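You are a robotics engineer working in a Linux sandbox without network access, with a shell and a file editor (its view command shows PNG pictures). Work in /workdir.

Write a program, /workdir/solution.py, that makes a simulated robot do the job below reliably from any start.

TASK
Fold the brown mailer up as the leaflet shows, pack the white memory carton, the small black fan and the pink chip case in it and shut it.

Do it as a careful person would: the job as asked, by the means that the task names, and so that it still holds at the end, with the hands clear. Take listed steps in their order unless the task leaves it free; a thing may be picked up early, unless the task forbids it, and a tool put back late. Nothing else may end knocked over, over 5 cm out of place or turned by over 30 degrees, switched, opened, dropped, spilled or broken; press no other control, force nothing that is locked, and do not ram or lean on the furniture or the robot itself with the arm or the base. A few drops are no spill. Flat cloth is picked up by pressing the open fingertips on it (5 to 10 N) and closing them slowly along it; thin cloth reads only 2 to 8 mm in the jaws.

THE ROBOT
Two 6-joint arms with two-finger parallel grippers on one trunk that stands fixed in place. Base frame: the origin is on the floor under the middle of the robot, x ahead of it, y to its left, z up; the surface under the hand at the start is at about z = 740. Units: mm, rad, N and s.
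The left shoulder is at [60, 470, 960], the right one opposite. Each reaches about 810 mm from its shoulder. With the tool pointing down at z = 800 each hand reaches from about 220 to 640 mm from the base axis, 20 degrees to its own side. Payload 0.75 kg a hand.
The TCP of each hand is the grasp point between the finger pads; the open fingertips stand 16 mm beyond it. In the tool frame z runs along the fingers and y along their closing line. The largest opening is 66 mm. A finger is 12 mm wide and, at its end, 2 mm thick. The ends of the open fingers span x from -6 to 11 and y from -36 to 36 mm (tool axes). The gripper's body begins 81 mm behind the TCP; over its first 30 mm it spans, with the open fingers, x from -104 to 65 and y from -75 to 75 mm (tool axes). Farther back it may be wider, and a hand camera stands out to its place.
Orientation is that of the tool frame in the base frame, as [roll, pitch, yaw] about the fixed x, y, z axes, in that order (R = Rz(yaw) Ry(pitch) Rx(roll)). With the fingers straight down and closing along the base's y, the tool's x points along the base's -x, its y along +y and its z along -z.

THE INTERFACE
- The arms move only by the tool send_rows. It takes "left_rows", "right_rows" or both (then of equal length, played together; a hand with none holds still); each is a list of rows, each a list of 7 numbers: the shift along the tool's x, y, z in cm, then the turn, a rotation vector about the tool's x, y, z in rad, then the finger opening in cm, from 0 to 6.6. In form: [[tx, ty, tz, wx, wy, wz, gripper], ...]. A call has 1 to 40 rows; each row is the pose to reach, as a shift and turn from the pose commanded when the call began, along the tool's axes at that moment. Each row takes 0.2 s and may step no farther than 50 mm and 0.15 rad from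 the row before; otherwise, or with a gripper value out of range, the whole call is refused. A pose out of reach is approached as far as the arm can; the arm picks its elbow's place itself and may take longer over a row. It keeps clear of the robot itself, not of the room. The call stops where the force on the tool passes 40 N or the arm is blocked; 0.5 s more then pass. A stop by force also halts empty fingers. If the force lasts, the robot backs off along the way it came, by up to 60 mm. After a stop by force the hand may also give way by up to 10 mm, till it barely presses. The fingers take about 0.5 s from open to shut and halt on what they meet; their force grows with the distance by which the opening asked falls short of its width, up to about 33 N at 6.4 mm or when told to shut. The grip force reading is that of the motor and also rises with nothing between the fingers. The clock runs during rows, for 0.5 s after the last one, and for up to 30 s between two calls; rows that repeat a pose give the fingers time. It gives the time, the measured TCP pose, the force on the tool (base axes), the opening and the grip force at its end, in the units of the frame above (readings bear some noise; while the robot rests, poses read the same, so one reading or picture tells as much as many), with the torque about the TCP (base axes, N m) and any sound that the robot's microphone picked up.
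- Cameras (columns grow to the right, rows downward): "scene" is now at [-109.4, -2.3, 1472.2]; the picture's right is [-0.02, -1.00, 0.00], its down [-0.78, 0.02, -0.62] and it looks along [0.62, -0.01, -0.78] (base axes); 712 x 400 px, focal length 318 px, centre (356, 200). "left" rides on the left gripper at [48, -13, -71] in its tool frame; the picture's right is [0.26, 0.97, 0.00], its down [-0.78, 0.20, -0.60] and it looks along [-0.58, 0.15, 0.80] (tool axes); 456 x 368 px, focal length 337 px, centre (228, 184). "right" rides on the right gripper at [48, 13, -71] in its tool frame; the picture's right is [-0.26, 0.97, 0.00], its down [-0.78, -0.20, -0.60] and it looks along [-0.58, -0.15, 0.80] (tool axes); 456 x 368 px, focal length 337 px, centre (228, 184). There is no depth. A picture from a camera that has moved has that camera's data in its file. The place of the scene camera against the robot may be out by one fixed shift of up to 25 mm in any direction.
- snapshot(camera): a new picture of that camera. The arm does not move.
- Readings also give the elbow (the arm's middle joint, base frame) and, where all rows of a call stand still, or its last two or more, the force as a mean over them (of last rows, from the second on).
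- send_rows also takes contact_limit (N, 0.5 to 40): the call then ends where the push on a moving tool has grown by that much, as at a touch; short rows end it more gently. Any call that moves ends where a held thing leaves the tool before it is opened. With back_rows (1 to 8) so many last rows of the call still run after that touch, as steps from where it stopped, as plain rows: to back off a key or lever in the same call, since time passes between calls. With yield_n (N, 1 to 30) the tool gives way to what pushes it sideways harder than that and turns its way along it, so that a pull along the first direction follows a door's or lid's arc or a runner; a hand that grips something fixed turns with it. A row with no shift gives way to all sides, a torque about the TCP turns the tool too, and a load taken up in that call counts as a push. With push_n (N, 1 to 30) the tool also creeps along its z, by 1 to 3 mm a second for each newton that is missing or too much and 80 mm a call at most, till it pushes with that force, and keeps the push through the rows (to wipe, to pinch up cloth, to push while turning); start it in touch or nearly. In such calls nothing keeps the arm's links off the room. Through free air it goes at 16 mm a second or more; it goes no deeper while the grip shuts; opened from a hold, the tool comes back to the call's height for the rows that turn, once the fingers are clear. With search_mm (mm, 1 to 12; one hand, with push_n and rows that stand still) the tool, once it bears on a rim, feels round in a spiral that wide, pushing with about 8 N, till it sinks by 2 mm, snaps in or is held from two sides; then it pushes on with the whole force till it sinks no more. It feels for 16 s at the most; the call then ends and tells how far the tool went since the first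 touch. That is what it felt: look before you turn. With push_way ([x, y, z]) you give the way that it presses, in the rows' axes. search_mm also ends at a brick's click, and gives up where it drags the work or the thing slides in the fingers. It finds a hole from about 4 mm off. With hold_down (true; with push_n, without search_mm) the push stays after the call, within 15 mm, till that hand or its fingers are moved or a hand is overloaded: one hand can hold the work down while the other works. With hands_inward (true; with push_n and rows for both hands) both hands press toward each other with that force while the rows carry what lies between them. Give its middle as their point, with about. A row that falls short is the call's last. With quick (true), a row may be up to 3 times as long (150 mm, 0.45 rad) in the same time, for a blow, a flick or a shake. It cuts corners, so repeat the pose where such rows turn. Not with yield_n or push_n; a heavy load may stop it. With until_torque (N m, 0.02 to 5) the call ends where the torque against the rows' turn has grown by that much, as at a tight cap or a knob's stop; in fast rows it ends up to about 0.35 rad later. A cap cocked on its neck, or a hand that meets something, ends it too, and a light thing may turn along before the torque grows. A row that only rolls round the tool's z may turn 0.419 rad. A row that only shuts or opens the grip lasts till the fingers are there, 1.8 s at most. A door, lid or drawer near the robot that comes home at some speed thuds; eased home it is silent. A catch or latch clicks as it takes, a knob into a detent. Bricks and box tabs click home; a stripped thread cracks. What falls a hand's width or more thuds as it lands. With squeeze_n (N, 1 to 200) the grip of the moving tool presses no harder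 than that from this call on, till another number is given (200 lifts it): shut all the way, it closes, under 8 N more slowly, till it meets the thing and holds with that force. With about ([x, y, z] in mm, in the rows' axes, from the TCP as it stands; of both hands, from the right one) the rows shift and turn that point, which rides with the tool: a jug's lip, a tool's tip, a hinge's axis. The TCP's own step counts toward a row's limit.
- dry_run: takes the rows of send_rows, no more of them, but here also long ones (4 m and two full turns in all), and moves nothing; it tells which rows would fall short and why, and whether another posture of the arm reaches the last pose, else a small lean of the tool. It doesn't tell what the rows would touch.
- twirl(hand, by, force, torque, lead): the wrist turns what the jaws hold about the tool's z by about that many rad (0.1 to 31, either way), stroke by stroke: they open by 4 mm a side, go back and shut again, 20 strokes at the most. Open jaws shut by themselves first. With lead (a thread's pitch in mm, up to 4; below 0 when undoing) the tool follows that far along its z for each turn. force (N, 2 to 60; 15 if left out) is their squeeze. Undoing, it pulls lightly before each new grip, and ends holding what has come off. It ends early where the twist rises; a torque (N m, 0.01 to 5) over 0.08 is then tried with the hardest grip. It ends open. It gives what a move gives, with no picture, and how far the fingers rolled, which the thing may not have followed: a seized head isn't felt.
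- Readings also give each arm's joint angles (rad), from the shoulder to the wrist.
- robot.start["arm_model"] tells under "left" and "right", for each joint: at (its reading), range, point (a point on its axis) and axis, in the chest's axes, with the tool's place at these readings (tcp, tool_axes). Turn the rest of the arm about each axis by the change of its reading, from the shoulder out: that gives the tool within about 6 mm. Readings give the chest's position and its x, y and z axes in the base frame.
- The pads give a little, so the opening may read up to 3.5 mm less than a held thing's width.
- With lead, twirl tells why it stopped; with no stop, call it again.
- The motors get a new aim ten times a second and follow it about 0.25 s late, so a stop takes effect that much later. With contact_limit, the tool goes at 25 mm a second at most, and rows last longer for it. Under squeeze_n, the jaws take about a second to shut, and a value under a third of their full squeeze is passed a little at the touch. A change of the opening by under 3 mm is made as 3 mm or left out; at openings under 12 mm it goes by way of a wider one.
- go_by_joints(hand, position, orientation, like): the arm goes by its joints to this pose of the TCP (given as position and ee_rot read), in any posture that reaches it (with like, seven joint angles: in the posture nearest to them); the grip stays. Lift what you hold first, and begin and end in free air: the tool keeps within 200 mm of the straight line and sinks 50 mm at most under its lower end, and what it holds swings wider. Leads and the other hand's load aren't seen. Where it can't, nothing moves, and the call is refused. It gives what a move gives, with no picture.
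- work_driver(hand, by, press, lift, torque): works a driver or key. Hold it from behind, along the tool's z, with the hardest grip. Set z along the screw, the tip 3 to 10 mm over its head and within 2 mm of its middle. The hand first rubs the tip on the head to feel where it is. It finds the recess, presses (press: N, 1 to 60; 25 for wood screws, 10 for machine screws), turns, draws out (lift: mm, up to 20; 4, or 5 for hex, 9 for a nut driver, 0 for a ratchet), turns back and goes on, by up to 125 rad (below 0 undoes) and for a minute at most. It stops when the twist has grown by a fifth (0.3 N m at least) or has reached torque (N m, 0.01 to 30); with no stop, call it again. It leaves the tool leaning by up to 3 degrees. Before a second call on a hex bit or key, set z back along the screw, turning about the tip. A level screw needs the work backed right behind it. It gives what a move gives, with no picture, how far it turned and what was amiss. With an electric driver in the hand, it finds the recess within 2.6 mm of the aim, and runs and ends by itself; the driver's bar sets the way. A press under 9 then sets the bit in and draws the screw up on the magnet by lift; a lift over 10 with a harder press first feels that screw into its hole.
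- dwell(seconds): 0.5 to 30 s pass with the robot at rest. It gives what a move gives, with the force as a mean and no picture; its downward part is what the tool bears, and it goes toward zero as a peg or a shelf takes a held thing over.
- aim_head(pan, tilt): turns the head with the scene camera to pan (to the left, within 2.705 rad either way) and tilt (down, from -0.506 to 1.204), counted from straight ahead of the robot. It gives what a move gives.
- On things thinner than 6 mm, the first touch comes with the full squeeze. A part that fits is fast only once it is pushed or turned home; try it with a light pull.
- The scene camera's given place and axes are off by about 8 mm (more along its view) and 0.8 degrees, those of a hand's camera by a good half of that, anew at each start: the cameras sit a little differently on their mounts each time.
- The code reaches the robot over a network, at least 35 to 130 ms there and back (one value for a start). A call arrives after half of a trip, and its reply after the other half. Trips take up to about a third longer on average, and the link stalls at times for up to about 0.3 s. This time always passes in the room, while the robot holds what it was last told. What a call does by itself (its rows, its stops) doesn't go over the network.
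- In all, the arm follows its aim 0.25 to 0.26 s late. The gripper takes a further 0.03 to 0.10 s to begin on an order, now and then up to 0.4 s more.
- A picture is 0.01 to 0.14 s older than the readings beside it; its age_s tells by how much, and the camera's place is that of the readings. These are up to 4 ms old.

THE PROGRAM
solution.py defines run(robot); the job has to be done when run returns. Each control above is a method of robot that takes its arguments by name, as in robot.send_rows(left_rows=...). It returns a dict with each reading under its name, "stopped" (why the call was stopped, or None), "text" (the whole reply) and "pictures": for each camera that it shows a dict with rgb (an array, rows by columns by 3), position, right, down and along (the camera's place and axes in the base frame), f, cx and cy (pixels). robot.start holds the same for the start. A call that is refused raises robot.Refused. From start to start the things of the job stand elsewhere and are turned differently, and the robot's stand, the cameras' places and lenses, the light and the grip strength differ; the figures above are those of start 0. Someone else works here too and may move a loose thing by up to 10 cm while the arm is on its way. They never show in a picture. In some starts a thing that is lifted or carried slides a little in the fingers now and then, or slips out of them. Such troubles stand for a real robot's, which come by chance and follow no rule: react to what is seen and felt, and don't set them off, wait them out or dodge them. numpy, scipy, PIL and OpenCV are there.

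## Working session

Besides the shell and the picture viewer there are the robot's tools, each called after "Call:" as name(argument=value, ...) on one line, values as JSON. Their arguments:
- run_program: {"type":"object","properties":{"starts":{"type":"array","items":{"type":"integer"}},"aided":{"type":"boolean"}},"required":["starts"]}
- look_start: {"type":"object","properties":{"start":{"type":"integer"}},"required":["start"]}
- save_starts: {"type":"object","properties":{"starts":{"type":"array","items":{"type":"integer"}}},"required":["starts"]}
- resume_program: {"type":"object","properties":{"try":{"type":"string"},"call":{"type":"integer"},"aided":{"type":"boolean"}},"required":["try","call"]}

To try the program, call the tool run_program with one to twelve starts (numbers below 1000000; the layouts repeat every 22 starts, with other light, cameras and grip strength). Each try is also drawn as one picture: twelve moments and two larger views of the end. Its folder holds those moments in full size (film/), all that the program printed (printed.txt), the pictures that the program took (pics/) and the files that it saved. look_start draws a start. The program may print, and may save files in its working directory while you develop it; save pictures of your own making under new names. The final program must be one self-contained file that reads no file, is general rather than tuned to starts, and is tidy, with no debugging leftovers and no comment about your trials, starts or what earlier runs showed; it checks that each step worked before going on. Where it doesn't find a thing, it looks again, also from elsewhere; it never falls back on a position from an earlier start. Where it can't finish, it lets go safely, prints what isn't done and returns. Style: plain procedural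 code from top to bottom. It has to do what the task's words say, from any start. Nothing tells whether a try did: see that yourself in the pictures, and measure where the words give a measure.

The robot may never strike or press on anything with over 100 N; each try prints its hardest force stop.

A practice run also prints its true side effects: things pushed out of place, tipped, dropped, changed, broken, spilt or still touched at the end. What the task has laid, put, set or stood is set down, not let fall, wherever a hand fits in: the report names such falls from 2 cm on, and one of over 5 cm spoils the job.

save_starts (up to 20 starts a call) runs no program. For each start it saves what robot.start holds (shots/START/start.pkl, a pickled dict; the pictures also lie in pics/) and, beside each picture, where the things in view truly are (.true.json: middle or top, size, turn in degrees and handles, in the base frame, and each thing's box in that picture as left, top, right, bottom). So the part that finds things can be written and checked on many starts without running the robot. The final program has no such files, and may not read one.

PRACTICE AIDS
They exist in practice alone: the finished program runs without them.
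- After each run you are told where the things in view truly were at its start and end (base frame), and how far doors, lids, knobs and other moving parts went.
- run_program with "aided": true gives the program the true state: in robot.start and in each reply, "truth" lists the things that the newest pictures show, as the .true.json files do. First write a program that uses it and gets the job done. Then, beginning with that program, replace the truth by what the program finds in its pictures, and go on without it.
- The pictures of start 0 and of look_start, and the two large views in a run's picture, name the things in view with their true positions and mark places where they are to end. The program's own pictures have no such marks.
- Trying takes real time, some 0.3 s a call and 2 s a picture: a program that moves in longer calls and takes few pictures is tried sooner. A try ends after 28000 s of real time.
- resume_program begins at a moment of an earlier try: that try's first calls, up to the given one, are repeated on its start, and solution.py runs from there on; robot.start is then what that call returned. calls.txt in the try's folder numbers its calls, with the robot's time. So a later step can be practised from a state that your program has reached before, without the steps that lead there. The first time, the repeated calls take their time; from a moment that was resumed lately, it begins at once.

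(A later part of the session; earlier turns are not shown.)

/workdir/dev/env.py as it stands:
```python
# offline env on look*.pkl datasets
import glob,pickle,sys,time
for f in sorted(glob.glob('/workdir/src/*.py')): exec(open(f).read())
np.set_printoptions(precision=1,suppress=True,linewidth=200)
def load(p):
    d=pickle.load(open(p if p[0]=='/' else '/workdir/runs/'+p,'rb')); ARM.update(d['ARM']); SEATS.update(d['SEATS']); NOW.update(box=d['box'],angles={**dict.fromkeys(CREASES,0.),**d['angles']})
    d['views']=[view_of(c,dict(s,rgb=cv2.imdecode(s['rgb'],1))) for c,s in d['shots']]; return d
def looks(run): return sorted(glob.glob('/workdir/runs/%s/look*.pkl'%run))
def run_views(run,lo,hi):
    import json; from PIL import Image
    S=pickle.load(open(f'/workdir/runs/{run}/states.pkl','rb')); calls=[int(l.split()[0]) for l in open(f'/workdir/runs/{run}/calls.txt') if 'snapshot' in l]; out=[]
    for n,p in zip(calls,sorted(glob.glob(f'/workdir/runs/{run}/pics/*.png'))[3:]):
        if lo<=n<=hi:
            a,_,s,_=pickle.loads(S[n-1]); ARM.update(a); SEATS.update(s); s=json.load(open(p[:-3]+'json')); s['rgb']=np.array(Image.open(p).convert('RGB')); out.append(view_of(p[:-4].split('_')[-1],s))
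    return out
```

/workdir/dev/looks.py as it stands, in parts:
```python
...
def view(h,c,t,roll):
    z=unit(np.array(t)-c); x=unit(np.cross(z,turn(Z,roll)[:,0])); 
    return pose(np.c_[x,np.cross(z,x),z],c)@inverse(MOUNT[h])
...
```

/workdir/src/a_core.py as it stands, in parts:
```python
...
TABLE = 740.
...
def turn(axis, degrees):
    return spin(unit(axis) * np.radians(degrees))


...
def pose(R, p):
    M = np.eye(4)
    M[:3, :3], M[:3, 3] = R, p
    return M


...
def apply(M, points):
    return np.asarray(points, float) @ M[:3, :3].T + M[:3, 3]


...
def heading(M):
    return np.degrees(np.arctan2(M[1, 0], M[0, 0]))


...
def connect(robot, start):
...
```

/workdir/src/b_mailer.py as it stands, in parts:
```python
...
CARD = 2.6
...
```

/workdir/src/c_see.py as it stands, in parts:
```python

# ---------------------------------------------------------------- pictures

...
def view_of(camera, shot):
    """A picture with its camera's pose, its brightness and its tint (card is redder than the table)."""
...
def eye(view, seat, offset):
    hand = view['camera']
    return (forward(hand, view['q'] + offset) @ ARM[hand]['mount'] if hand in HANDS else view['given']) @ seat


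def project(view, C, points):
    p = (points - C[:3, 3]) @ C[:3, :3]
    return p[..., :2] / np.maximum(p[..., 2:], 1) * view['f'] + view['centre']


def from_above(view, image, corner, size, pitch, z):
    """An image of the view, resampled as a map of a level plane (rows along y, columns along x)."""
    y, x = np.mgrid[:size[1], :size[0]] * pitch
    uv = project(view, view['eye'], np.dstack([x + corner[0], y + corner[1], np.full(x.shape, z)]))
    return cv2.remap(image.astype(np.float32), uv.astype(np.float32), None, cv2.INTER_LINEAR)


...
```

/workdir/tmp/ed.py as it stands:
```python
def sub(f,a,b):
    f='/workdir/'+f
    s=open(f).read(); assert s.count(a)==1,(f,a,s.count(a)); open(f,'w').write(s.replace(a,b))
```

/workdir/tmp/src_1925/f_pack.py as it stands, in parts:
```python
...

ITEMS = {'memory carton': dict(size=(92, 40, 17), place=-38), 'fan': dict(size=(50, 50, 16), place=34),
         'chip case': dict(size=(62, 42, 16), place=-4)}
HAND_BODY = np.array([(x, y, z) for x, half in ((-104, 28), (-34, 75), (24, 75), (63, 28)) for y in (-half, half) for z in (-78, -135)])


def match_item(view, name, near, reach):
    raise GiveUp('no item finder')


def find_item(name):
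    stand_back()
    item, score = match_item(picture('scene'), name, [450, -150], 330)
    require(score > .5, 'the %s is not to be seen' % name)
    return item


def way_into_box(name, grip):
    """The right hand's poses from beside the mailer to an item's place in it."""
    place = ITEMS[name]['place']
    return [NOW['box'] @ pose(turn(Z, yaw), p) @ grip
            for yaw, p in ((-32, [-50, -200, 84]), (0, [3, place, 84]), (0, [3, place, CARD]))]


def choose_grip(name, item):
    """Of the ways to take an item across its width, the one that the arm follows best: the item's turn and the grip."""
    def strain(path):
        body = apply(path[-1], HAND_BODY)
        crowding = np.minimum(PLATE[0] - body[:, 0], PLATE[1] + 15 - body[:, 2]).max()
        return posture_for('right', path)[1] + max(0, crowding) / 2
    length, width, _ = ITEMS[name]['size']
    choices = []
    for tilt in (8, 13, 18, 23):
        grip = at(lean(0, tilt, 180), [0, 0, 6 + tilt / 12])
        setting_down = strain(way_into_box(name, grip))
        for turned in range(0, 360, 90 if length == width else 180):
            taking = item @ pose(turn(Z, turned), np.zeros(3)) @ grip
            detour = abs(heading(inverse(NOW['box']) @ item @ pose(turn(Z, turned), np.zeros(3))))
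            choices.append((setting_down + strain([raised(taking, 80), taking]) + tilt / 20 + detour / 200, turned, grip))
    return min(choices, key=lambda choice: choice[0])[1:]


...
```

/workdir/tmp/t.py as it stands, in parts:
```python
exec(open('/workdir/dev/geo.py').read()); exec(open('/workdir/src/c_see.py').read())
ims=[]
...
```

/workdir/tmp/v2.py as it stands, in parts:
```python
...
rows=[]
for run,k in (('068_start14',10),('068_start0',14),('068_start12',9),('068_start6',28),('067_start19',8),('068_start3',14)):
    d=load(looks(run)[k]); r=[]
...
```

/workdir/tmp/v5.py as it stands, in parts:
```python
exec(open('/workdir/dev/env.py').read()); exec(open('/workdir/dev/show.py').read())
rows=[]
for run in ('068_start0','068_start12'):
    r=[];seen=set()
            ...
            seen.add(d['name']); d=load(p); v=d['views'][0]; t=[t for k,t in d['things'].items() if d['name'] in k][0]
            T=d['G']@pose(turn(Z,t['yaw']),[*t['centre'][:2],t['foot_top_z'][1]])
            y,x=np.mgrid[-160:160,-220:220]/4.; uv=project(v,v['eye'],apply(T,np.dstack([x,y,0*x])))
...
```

View /workdir/tmp/a.png

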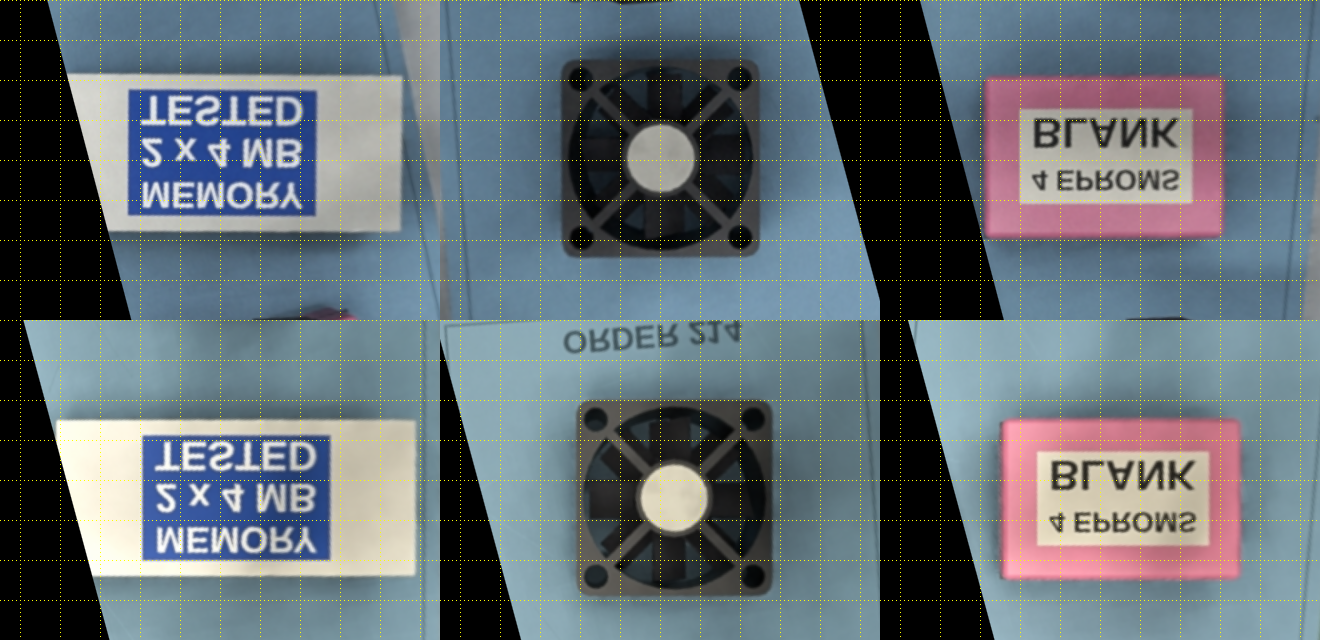

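```bash
cd /workdir; python3 - <<'E'
exec(open('/workdir/tmp/ed.py').read())
s=open('/workdir/src/f_pack.py').read()
a=s.index('ITEMS = '); b=s.index('def find_item')
s=s[:a]+'''ITEMS = {
    'memory carton': dict(size=(92, 40, 17), colour=(205, 203, 195), label=(47, 31), print=(95, 115, 165), place=-38),
    'fan': dict(size=(50, 50, 16), colour=(48, 48, 48), label=(15, 15), print=(200, 195, 180), place=34),
    'chip case': dict(size=(61, 41, 16), colour=(205, 126, 146), label=(43, 24), print=(165, 155, 143), place=-4)}
ON_BOARD, ON_TABLE, IN_MAILER = (8, (105, 133, 152)), (0, (175, 175, 172)), (CARD, (120, 92, 66))
HAND_BODY = np.array([(x, y, z) for x, half in ((-104, 28), (-34, 75), (24, 75), (63, 28))
                      for y in (-half, half) for z in (-78, -135)])


def match_top(view, item, ground, near, reach, yaws, pitch):
    """The score (1 at best), place and turn at which an item's top, with a little ground round it, fits a picture best."""
    half = int(np.hypot(*item['size'][:2]) / 2 / pitch) + 3
    corner = np.asarray(near[:2]) - reach - half * pitch
    chart = from_above(view, view['rgb'], corner, [int(2 * reach / pitch) + 2 * half + 1] * 2, pitch,
                       TABLE + ground[0] + item['size'][2], cv2.BORDER_REPLICATE)
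    grid, found = np.dstack(np.mgrid[-half:half + 1, -half:half + 1][::-1]) * pitch, []
    for yaw in yaws:
        def within(size, margin=0):
            beyond = (abs(grid @ turn(Z, yaw)[:2, :2]) - np.divide(size[:2], 2)).max(2, keepdims=True)
            return np.clip((margin - beyond) / pitch + .5, 0, 1)
        top, label = within(item['size']), within(item['label'])
        template = (1 - top) * ground[1] + (top - label) * item['colour'] + label * item['print']
        weight = np.float32(within(item['size'], 6) > .5)
        template = np.float32(weight * (template - (weight * template).sum((0, 1)) / weight.sum()))
        sums = [cv2.matchTemplate(layer, weight, cv2.TM_CCORR) for layer in (*cv2.split(chart), (chart ** 2).sum(2))]
        spread = sums[3] - sum(total ** 2 for total in sums[:3]) / weight.sum() + 600 * weight.sum()
        scores = cv2.matchTemplate(chart, template, cv2.TM_CCORR) / np.sqrt(spread * (template ** 2).sum())
        _, score, _, cell = cv2.minMaxLoc(scores)
        found.append((score, *(corner + (np.array(cell) + half) * pitch), yaw))
    return max(found)


def match_item(view, name, near, reach, grounds=(ON_BOARD, ON_TABLE)):
    """An item's pose (at its bottom) within reach of a point, on the ground that fits best, and its score."""
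    found = []
    for ground in grounds:
        _, x, y, yaw = match_top(view, ITEMS[name], ground, near, reach, range(0, 180, 10), 3.)
        found.append((*match_top(view, ITEMS[name], ground, (x, y), 5, yaw + np.arange(-7.5, 8, 1.5), .8), ground[0]))
    score, x, y, yaw, height = max(found)
    return pose(turn(Z, yaw), [x, y, TABLE + height]), score


'''+s[b:]
open('/workdir/src/f_pack.py','w').write(s)
sub('src/c_see.py',"def from_above(view, image, corner, size, pitch, z):","def from_above(view, image, corner, size, pitch, z, border=cv2.BORDER_CONSTANT):")
sub('src/c_see.py',"None, cv2.INTER_LINEAR)","None, cv2.INTER_LINEAR, borderMode=border)")
E
cat > tmp/v6.py <<'E'
exec(open('/workdir/dev/env.py').read())
import json
def rep(tag,n,M,s,T): print(tag,n[:6],'%.2f'%s,(M-T)[:3,3],round((heading(M)-heading(T)+45)%90-45),end=' | ')
if sys.argv[1]=='runs':
  for run in ('068_start14','068_start0','068_start12','068_start6'):
    for p in looks(run):
        d=pickle.load(open(p,'rb'))
        if d['kind']=='item':
            d=load(p); v=d['views'][0]; t=[t for k,t in d['things'].items() if d['name'] in k][0]; T=d['G']@pose(turn(Z,t['yaw']),[*t['centre'][:2],t['foot_top_z'][0]])
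            t=time.time(); rep(run[-2:]+v['camera'][0],d['name'],*match_item(v,d['name'],d['near'],d['reach']),T); print('%.1fs'%(time.time()-t),end='\n' if v['camera']=='right' else '  ')
else:
  for k in range(20):
    st=pickle.load(open(f'/workdir/shots/{k}/start.pkl','rb')); connect(None,st); v=view_of('scene',st['pictures']['scene'])
    tr=json.load(open(glob.glob(f'/workdir/shots/{k}/pics/*scene*.true.json')[0])); tr=tr if isinstance(tr,list) else tr.get('things',tr)
    print(k,end=' ')
    for n in ITEMS:
        t=[t for t in tr if n in t['name']]
        M,s=match_item(v,n,[450,-150],330)
        if t: rep('',n,M,s,pose(turn(Z,t[0]['yaw']),[*t[0]['centre'][:2],748]))
        else: print(n[:6],'hidden %.2f'%s,M[:2,3],end=' | ')
    print()
E
python3 tmp/v6.py runs; python3 tmp/v6.py shots
```

```text
14s memory 0.71 [ 1.1 -1.1  0. ] 0 | 0.9s  14r memory 0.71 [-2.8  1.   0. ] 1 | 0.3s
14s fan 0.65 [-0.7  0.4  0. ] -5 | 0.4s  14r fan 0.88 [-2.  1.  0.] 1 | 0.2s
14s chip c 0.48 [ 0.9 -1.1  0. ] 1 | 0.4s  14r chip c 0.61 [-2.   0.4  0. ] 0 | 0.2s
14s chip c 0.48 [ 1.5 -1.9  0. ] -2 | 0.4s  14r chip c 0.61 [-2.   0.4  0. ] 0 | 0.2s
t0s memory 0.77 [ 2.8 -0.9  0. ] 0 | 0.9s  t0r memory 0.50 [-135.   -74.6    0. ] -14 | 0.3s
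t0s fan 0.73 [ 0.5 -0.5  0. ] -4 | 0.4s  t0r fan 0.83 [-1.2 -0.4  0. ] -1 | 0.2s
t0s chip c 0.52 [ 3.  -1.1  0. ] 0 | 0.4s  t0r chip c 0.59 [-1.2 -1.2  0. ] 0 | 0.2s
12s memory 0.75 [-0.5 -3.3  0. ] 0 | 0.9s  12r memory 0.68 [-5.  -2.6  0. ] 0 | 0.3s
12s fan 0.72 [-1.6 -2.4  0. ] -1 | 0.4s  12r fan 0.83 [-5.  -3.4  0. ] 0 | 0.2s
12s chip c 0.53 [-1.6 -2.4  0. ] -1 | 0.4s  12r chip c 0.60 [-7.2 -2.   0. ] 1 | 0.2s
t6s memory 0.75 [ 4.  -1.4  0. ] 0 | 0.9s  t6r memory 0.66 [2.6 1.  0. ] 0 | 0.3s
t6s fan 0.68 [ 1.3 -0.3  0. ] -4 | 0.4s  t6r fan 0.86 [2.6 0.2 0. ] 0 | 0.2s
t6s chip c 0.48 [4.  0.2 0. ] -1 | 0.4s  t6r chip c 0.57 [3.2 2.6 0. ] 1 | 0.2s
0  memory 0.76 [-5.6  7.8  0. ] -1 |  fan 0.73 [-7.6  7.6  0. ] -4 |  chip c 0.51 [-4.2  8.   0. ] 0 | 
1  memory 0.74 [ -2.2 -15.2   0. ] 0 |  fan 0.61 [ -4.4 -14.4   0. ] -4 |  chip c 0.53 [ -2.4 -13.6   0. ] 0 | 
2  memory 0.70 [34.8  5.   0. ] -1 |  fan 0.55 [34.6  3.8  0. ] 2 |  chip c 0.46 [31.6  7.6  0. ] 0 | 
3  memory 0.77 [2.6 4.8 0. ] 1 |  fan 0.68 [1.8 4.8 0. ] -4 |  chip c 0.45 [0.8 2.6 0. ] -1 | 
4  memory 0.72 [11.8  6.6  0. ] 0 |  fan 0.71 [10.4  7.   0. ] 1 |  chip c 0.46 [10.8  7.   0. ] 2 | 
5  memory 0.75 [  5.  -39.4   0. ] 0 |  fan 0.58 [  4.4 -42.4   0. ] 2 |  chip c 0.48 [  3.8 -35.8   0. ] -1 | 
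6  memory 0.74 [11.4 -5.4  0. ] 0 |  fan 0.65 [ 7.  -6.4  0. ] -5 |  chip c 0.48 [15.  -3.4  0. ] 2 | 
7  memory 0.77 [ 0.8 -9.   0. ] 2 |  fan 0.64 [-1.4 -9.4  0. ] -5 |  chip c 0.54 [-0.2 -7.   0. ] 1 | 
8  memory 0.75 [ -6.6 -21.6   0. ] 0 |  fan 0.73 [ -8.2 -20.6   0. ] -3 |  chip c 0.34 [ 16.2 327.2   0. ] 8 | 
9  memory 0.66 [29.6 11.   0. ] 0 |  fan 0.61 [27.6 12.   0. ] 0 |  chip c 0.45 [29.  11.6  0. ] 0 | 
10  memory 0.74 [ 3.6 10.6  0. ] 0 |  fan 0.66 [-0.6 10.8  0. ] 2 |  chip c 0.47 [ 4.  11.4  0. ] -2 | 
11  memory 0.71 [-6.2 14.   0. ] -1 |  fan 0.66 [-9.4 16.4  0. ] -2 |  chip c 0.47 [-6.2 14.4  0. ] 1 | 
12  memory 0.75 [19.8 -3.2  0. ] 0 |  fan 0.72 [19.4 -3.   0. ] -1 |  chip c 0.51 [19.8 -3.2  0. ] 0 | 
13  memory 0.65 [12.4 10.8  0. ] 0 |  fan 0.64 [10.2 13.   0. ] -4 |  chip c 0.42 [11.6  8.4  0. ] -2 | 
14  memory 0.62 [118.8 377.8  -8. ] -42 |  fan 0.66 [ -6.2 -14.    0. ] -5 |  chip c 0.40 [ 63.8 340.6   0. ] 3 | 
15  memory 0.76 [ 19.6 -24.4   0. ] 0 |  fan 0.66 [ 17.  -23.6   0. ] 2 |  chip c 0.47 [ 20.  -25.2   0. ] -2 | 
16  memory 0.67 [-5.6  2.6  0. ] 0 |  fan 0.61 [-10.2   2.6   0. ] 2 |  chip c 0.47 [-6.8  1.8  0. ] 0 | 
17  memory 0.75 [ 14.4 -13.    0. ] 0 |  fan 0.70 [ 10. -11.   0.] 1 |  chip c 0.47 [ 17.8 -12.    0. ] 2 | 
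18  memory 0.69 [-21.    3.6   0. ] 0 |  fan 0.70 [-22.   4.   0.] 3 |  chip c 0.38 [52.8 55.8 -8. ] 16 | 
19  memory 0.78 [ 11.  -13.4   0. ] 2 |  fan 0.73 [ 10.  -13.2   0. ] 0 |  chip c 0.50 [ 11.  -11.6   0. ] 2 | 
```

```bash
cd /workdir; python3 - <<'E'
exec(open('/workdir/tmp/ed.py').read())
sub('src/f_pack.py',"from_above(view, view['rgb'], corner","from_above(view, view['rgb'] @ HUES, corner")
sub('src/f_pack.py',"        template = (1 - top) * ground[1] + (top - label) * item['colour'] + label * item['print']\n","        template = ((1 - top) * ground[1] + (top - label) * item['colour'] + label * item['print']) @ HUES\n")
sub('src/f_pack.py',"HAND_BODY = ","HUES = np.array([[.3, .3, .3], [2, -2, 0], [1, 1, -2]]).T\nHAND_BODY = ")
E
cat > tmp/v7.py <<'E'
exec(open('/workdir/dev/env.py').read())
import json
from multiprocessing import Pool
cv2.setNumThreads(1)
def both(v,n,near,reach,T,grounds=(ON_BOARD,ON_TABLE)):
    M,s=match_item(v,n,near,reach,grounds); e=np.linalg.norm((M-T)[:2,3])
    if e>50: return (v['camera'][0],n[0],None,s)
    w=dict(v); L,W,H=ITEMS[n]['size']; P=apply(M,[(a*(L/2+3),b*(W/2+3),z) for a in(-1,1) for b in(-1,1) for z in (0,H)])
    m=np.zeros(v['light'].shape,np.uint8); cv2.fillConvexPoly(m,cv2.convexHull(project(v,v['eye'],P).astype(np.int32)),1)
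    w['rgb']=cv2.inpaint(v['rgb'].astype(np.uint8),m,3,cv2.INPAINT_TELEA).astype(np.float32)
    return (v['camera'][0],n[0],s,match_item(w,n,near,reach,grounds)[1])
def job(a):
    global HUES
    HUES=np.array(a[1]).T; a=a[0]
    if isinstance(a,str):
        d=load(a); t=[t for k,t in d['things'].items() if d['name'] in k][0]
        return [both(d['views'][0],d['name'],d['near'],d['reach'],d['G']@pose(turn(Z,t['yaw']),[*t['centre'][:2],748]))]
    st=pickle.load(open(f'/workdir/shots/{a}/start.pkl','rb')); connect(None,st); v=view_of('scene',st['pictures']['scene'])
    tr=json.load(open(glob.glob(f'/workdir/shots/{a}/pics/*scene*.true.json')[0])); tr=tr if isinstance(tr,list) else tr.get('things',tr)
    return [both(v,n,[450,-150],330,pose(np.eye(3),[*t['centre'][:2],748])) for n in ITEMS for t in tr if n in t['name']]
J=[p for run in ('068_start14','068_start0','068_start12','068_start6') for p in looks(run) if pickle.load(open(p,'rb'))['kind']=='item']+list(range(0,20,2))
for H in eval(sys.argv[1]):
    R=sum(Pool(2).map(job,[(j,H) for j in J],1),[]); print(H)
    for c in 'sr':
        for n in 'mfc':
            r=[x for x in R if x[:2]==(c,n)]; t=[x[2] for x in r if x[2]]; print(' ',c,n,'true %.2f..%.2f'%(min(t),max(t)),'false max %.2f med %.2f'%(max(x[3] for x in r),np.median([x[3] for x in r])),'missed',len(r)-len(t))
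E
export OMP_NUM_THREADS=1 OPENBLAS_NUM_THREADS=1; time python3 tmp/v7.py "[[[.3,.3,.3],[2,-2,0],[1,1,-2]],[[.3,.3,.3],[4,-4,0],[.5,.5,-1]]]"
```

```text
[[0.3, 0.3, 0.3], [2, -2, 0], [1, 1, -2]]
  s m true 0.63..0.72 false max 0.63 med 0.42 missed 1
  s f true 0.57..0.75 false max 0.51 med 0.41 missed 0
  s c true 0.35..0.69 false max 0.39 med 0.31 missed 1
  r m true 0.71..0.78 false max 0.31 med 0.30 missed 0
  r f true 0.80..0.84 false max 0.40 med 0.35 missed 0
  r c true 0.83..0.91 false max 0.34 med 0.32 missed 0
[[0.3, 0.3, 0.3], [4, -4, 0], [0.5, 0.5, -1]]
  s m true 0.56..0.68 false max 0.64 med 0.43 missed 1
  s f true 0.59..0.77 false max 0.55 med 0.44 missed 0
  s c true 0.45..0.75 false max 0.39 med 0.32 missed 0
  r m true 0.66..0.74 false max 0.33 med 0.33 missed 0
  r f true 0.85..0.87 false max 0.40 med 0.36 missed 0
  r c true 0.88..0.95 false max 0.36 med 0.34 missed 0
real	1m6.076s
user	2m2.427s
sys	0m2.022s
```

```bash
cd /workdir; for d in runs/068_* runs/070_*; do echo $d $(ls -l --time-style=+%H:%M:%S $d/look001.pkl $d/out.txt $d/solution.py $d/film.png | awk '{print $6}') $(grep END $d/out.txt | cut -c1-20); done; tail -3 runs/070_start0/calls.txt; cat runs/070_start0/printed.txt | tail -3
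```

```text
runs/068_start0 00:00:00 16:58:22 17:35:06 16:56:01 493 END t 961.8 bw=8
runs/068_start12 00:00:00 16:59:01 17:53:51 16:56:45 480 END t 907.0 Ro=9
runs/068_start14 00:00:00 16:58:14 17:36:25 16:56:01 550 END t 1033.1 Rf=
runs/068_start3 00:00:00 16:58:12 17:16:52 16:56:01 282 END t 559.9 fw=8
runs/068_start6 00:00:00 16:58:53 17:34:21 16:56:39 512 END t 965.1 fw=8
runs/068_start9 00:00:00 16:58:16 17:09:28 16:56:02 217 END t 420.8 Ri=-
runs/070_start0 00:00:00 18:38:35 19:05:37 18:36:03 520 END t 815.2 bw=0
runs/070_start12 00:00:00 18:38:34 19:21:44 18:36:04 558 END t 847.5 Ro=0
runs/070_start3 00:00:00 18:38:26 19:03:22 18:36:03 519 END t 795.2 fw=0
runs/070_start9 00:00:00 18:38:33 19:06:57 18:36:03 544 END t 843.5 Ri=-
518 812.1 s send_rows
519 813.4 s send_rows
520 815.2 s send_rows
```

```bash
cd /workdir; grep -h -A1 HEARD runs/068_start{0,6,12,14}/out.txt | cut -c1-120 | grep -v "^--" | head -40; cat dev/fakeall.sh; sed -n 1,80p dev/fake.py | cut -c1-220
```

```text
239 HEARD heard: click, click
239 roll_side:17 r -2,-93,19 g9.0/7 F3,6,11 Ri=99 Rt=81 box-3,1,1,t0
293 HEARD heard: click, click
293 roll_side:17 l 2,96,18 g9.2/6 F2,-1,10 Lt=82 Li=99 
262 HEARD heard: click, click
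262 roll_side:17 r -0,-93,20 g9.2/7 F-2,-1,12 Rt=81 Ri=99 box-4,2,1,t0
314 HEARD heard: click, click
314 roll_side:17 l 0,96,17 g9.2/6 F-1,-0,12 Lt=81 Li=100 
231 HEARD heard: click, click
231 roll_side:17 r 1,-93,20 g9.0/7 F1,3,13 Rt=81 Ri=100 box0,3,2,t0
282 HEARD heard: click, click
282 roll_side:17 l 0,96,16 g9.3/6 F1,-1,10 Li=100 Lt=80 
286 HEARD heard: click, click
286 roll_side:17 r 0,-93,20 g9.1/7 F-3,-4,11 Rt=81 Ri=99 box-2,1,0,t0
339 HEARD heard: click, click
339 roll_side:17 l 2,97,17 g9.4/6 F3,-0,10 Li=99 Lt=82 
cd /workdir; (python3 dev/fake.py $* 0 1 2 3 4 5 6 7 8 9 > tmp/f1.txt & python3 dev/fake.py $* 10 11 12 13 14 15 16 17 18 19 > tmp/f2.txt; wait); grep -hv '^  ' tmp/f1.txt tmp/f2.txt | sed "s/'//g;s/(396,160,-15),//;s/(368,160,-8),//;s/(415,140,-23),//;s/(402,130,-22),//;s/(355,92,0),//;s/(365,105,-5),//;s/(360,80,44),//;s/,(360,85,-5)//;s/,(408,100,0)//;s/(285,140,-3),//"; grep -h '^  ' tmp/f1.txt tmp/f2.txt | tr -d "(,'" | awk '{j=4; while(j<NF && $j !~ /^-?[0-9q]/) j++; k=$1; for(i=2;i<j;i++) k=k" "$i; n[k]++; if(n[k]<8) v[k]=v[k]" "$j} END{for(k in n) print k,n[k]":",v[k]}' | sort | cut -c1-170
# offline: play the choreography on a perfect robot; report reach, clearance
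import sys,glob,json,time
exec(open('/workdir/dev/geo.py').read())
_track=track
for f in sorted(glob.glob('/workdir/src/[c-g]_*.py')): exec(open(f).read())
FULL='-f' in sys.argv
def caller():
    f=sys._getframe(2); n=[]
    while f and f.f_code.co_name!='<module>':
        if f.f_code.co_name not in('travel','move','place','lift','leave','send'): n.append(f.f_code.co_name)
        f=f.f_back
    return n
def lead(*a): return np.zeros(6)
SEEN={}
def note(k,v,txt):
    if k not in SEEN or v<SEEN[k][0]: SEEN[k]=(v,txt)
def send(commands,**o):
    c=caller(); where='<'.join(c[:3]); n=max(map(len,commands.values())); NOW['t']+=.2*n+.6
    for h,P in commands.items():
        arm=ARM[h]; q=arm['q']; g='left' if h=='right' else 'right'; lo,hi=arm['range'].T
        for i,M in enumerate(P):
            q0=q; q,m=solve(h,M,q)
            if np.abs(q-q0).max()>.35: note((where,h,'jump'),-np.abs(q-q0).max(),'%.2f q5 %.2f'%(np.abs(q-q0).max(),q[4]))
            mg=np.minimum(q-lo,hi-q)
            if mg.min()<.035: note((where,h,'limit'),mg.min(),'q%d'%(mg.argmin()+1))
            if i%2 and i<len(P)-1: continue
            w=round(arm['grip']/10)*10; r,z=vs_room(h,M,w)
            if r<15: note((where,h,'plate'),r,r)
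            if z<30: note((where,h,'table'),z,z)
            if np.linalg.norm(M[:3,3]-tool(g)[:3,3])<330 and FULL:
                a,b=(M,w),(tool(g),round(ARM[g]['grip']/10)*10); hh=vs_hand(*a,*b) if h=='left' else vs_hand(*b,*a)
                if hh[0]<18: note((where,h,'hand'),hh[0],hh)
            if FULL and (c[0]=='swing' or 'let_go' in c[0] or c[0] in('pack','pick','lift_clear','make_room','take_wall')) and M[2,3]<1100:
                for d,k,p in vs_box(h,inverse(NOW['box'])@M,w,NOW['angles'],15 if c[0]=='swing' else 4): note((where,h,p),d,(d,k))
        if np.abs(q-arm['aim']).max()>.1 and len(P)>3: note((where,h,'branch'),-1,(q-arm['aim']).round(2))
        arm.update(q=arm['aim'].copy(),command=P[-1],width=arm['grip'])
    return True
def travel(paths,step=25.,push=None,rest=1,_t=travel,**o):
    r=_t(paths,step,push,rest,**o)
    for h,P in paths.items():
        q=ARM[h]['aim']
        for M in P[-1:]:
            m=np.linalg.norm(apply(M,TIP)-apply(aimed(h),TIP))
            if m>2: note(('<'.join(caller()[:3]),h,'miss'),-m,round(m))
    return r
def anchor(h): pass
def wait(s): NOW['t']+=s
def holds(*a): return True
def set_grip(h,w,_s=set_grip,**k):
    r=_s(h,w,**k); ARM[h]['width']=max(w,17); return r
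def unload(h): pass
RND=np.random.default_rng(int(time.time()))
def track(v,d):
    if '-r' in sys.argv and NOW.pop('shifted',0): NOW['box']=NOW['box']@pose(turn(Z,RND.choice([-3,3])),[*RND.choice([-6,6],2),0])
def spot(*a,_s=spot,**k): NOW['shifted']=1; return _s(*a,**k)
def drag(goal,*a,_d=drag): POSES.append((*goal[:2,3].round().astype(int).tolist(),round(heading(goal)))); _d(goal,*a)
def raise_back(_r=raise_back): _r(); NOW['box']=NOW['box']@pose(np.eye(3),[-24,0,0])
_pic=picture
def picture(c): return None
def near_edge(v,_n=near_edge):
    e=_n(_pic('scene')); POSES.append(int(e)); return e
def chart_obstacles(v,_c=chart_obstacles): pass
def calibrate(): stand_back()
def match_item(v,name,near,reach):
    t=[t for t in TH if name in t['name']][0]; return pose(turn(Z,t['yaw']),[*t['centre'][:2],748]),1
def carry(h,*a,_c=carry,**k): _c(h,*a,**k); POSES.append((*NOW['box'][:2,3].round().astype(int).tolist(),round(heading(NOW['box']))))
def choose_grip(name,item,_c=choose_grip):
    t,g=_c(name,item); M=item@pose(turn(Z,t),np.zeros(3)); m=posture_for('right',[raised(M@g,80),M@g])[1]+posture_for('right',way_into_box(name,g))[1]; POSES.append((name[0],round(np.degrees(np.arccos(-g[2,2]))),round(m)
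class R0:
    def snapshot(s,camera): return S
for n in [int(a) for a in sys.argv[1:] if a[0]!='-']:
    S=pickle.load(open(f'/workdir/shots/{n}/start.pkl','rb')); NOW.clear(); connect(R0(),S); SEEN.clear(); POSES=[]
    TH=json.load(open(sorted(glob.glob(f'/workdir/shots/{n}/pics/*scene*.true.json'))[0]))['things']
    m=[t for t in TH if t['name']=='brown mailer'][0]; NOW['box']=BOX(*m['centre'][:2],wrapped(m['yaw']+90)); NOW['t']=0; NOW['angles']={}; NOW['reply']=dict(text='click')
    chart_obstacles.__defaults__[0](_pic('scene'))
    try: do_job()
    except GiveUp as e:
        import traceback; print('GIVEUP',e,[f.name for f in traceback.extract_tb(sys.exc_info()[2])][2:])
    print(n,'t',round(NOW['t']),str(POSES).replace(' ',''))
    for k,(v,t) in SEEN.items(): print('   ',*k,t)
```

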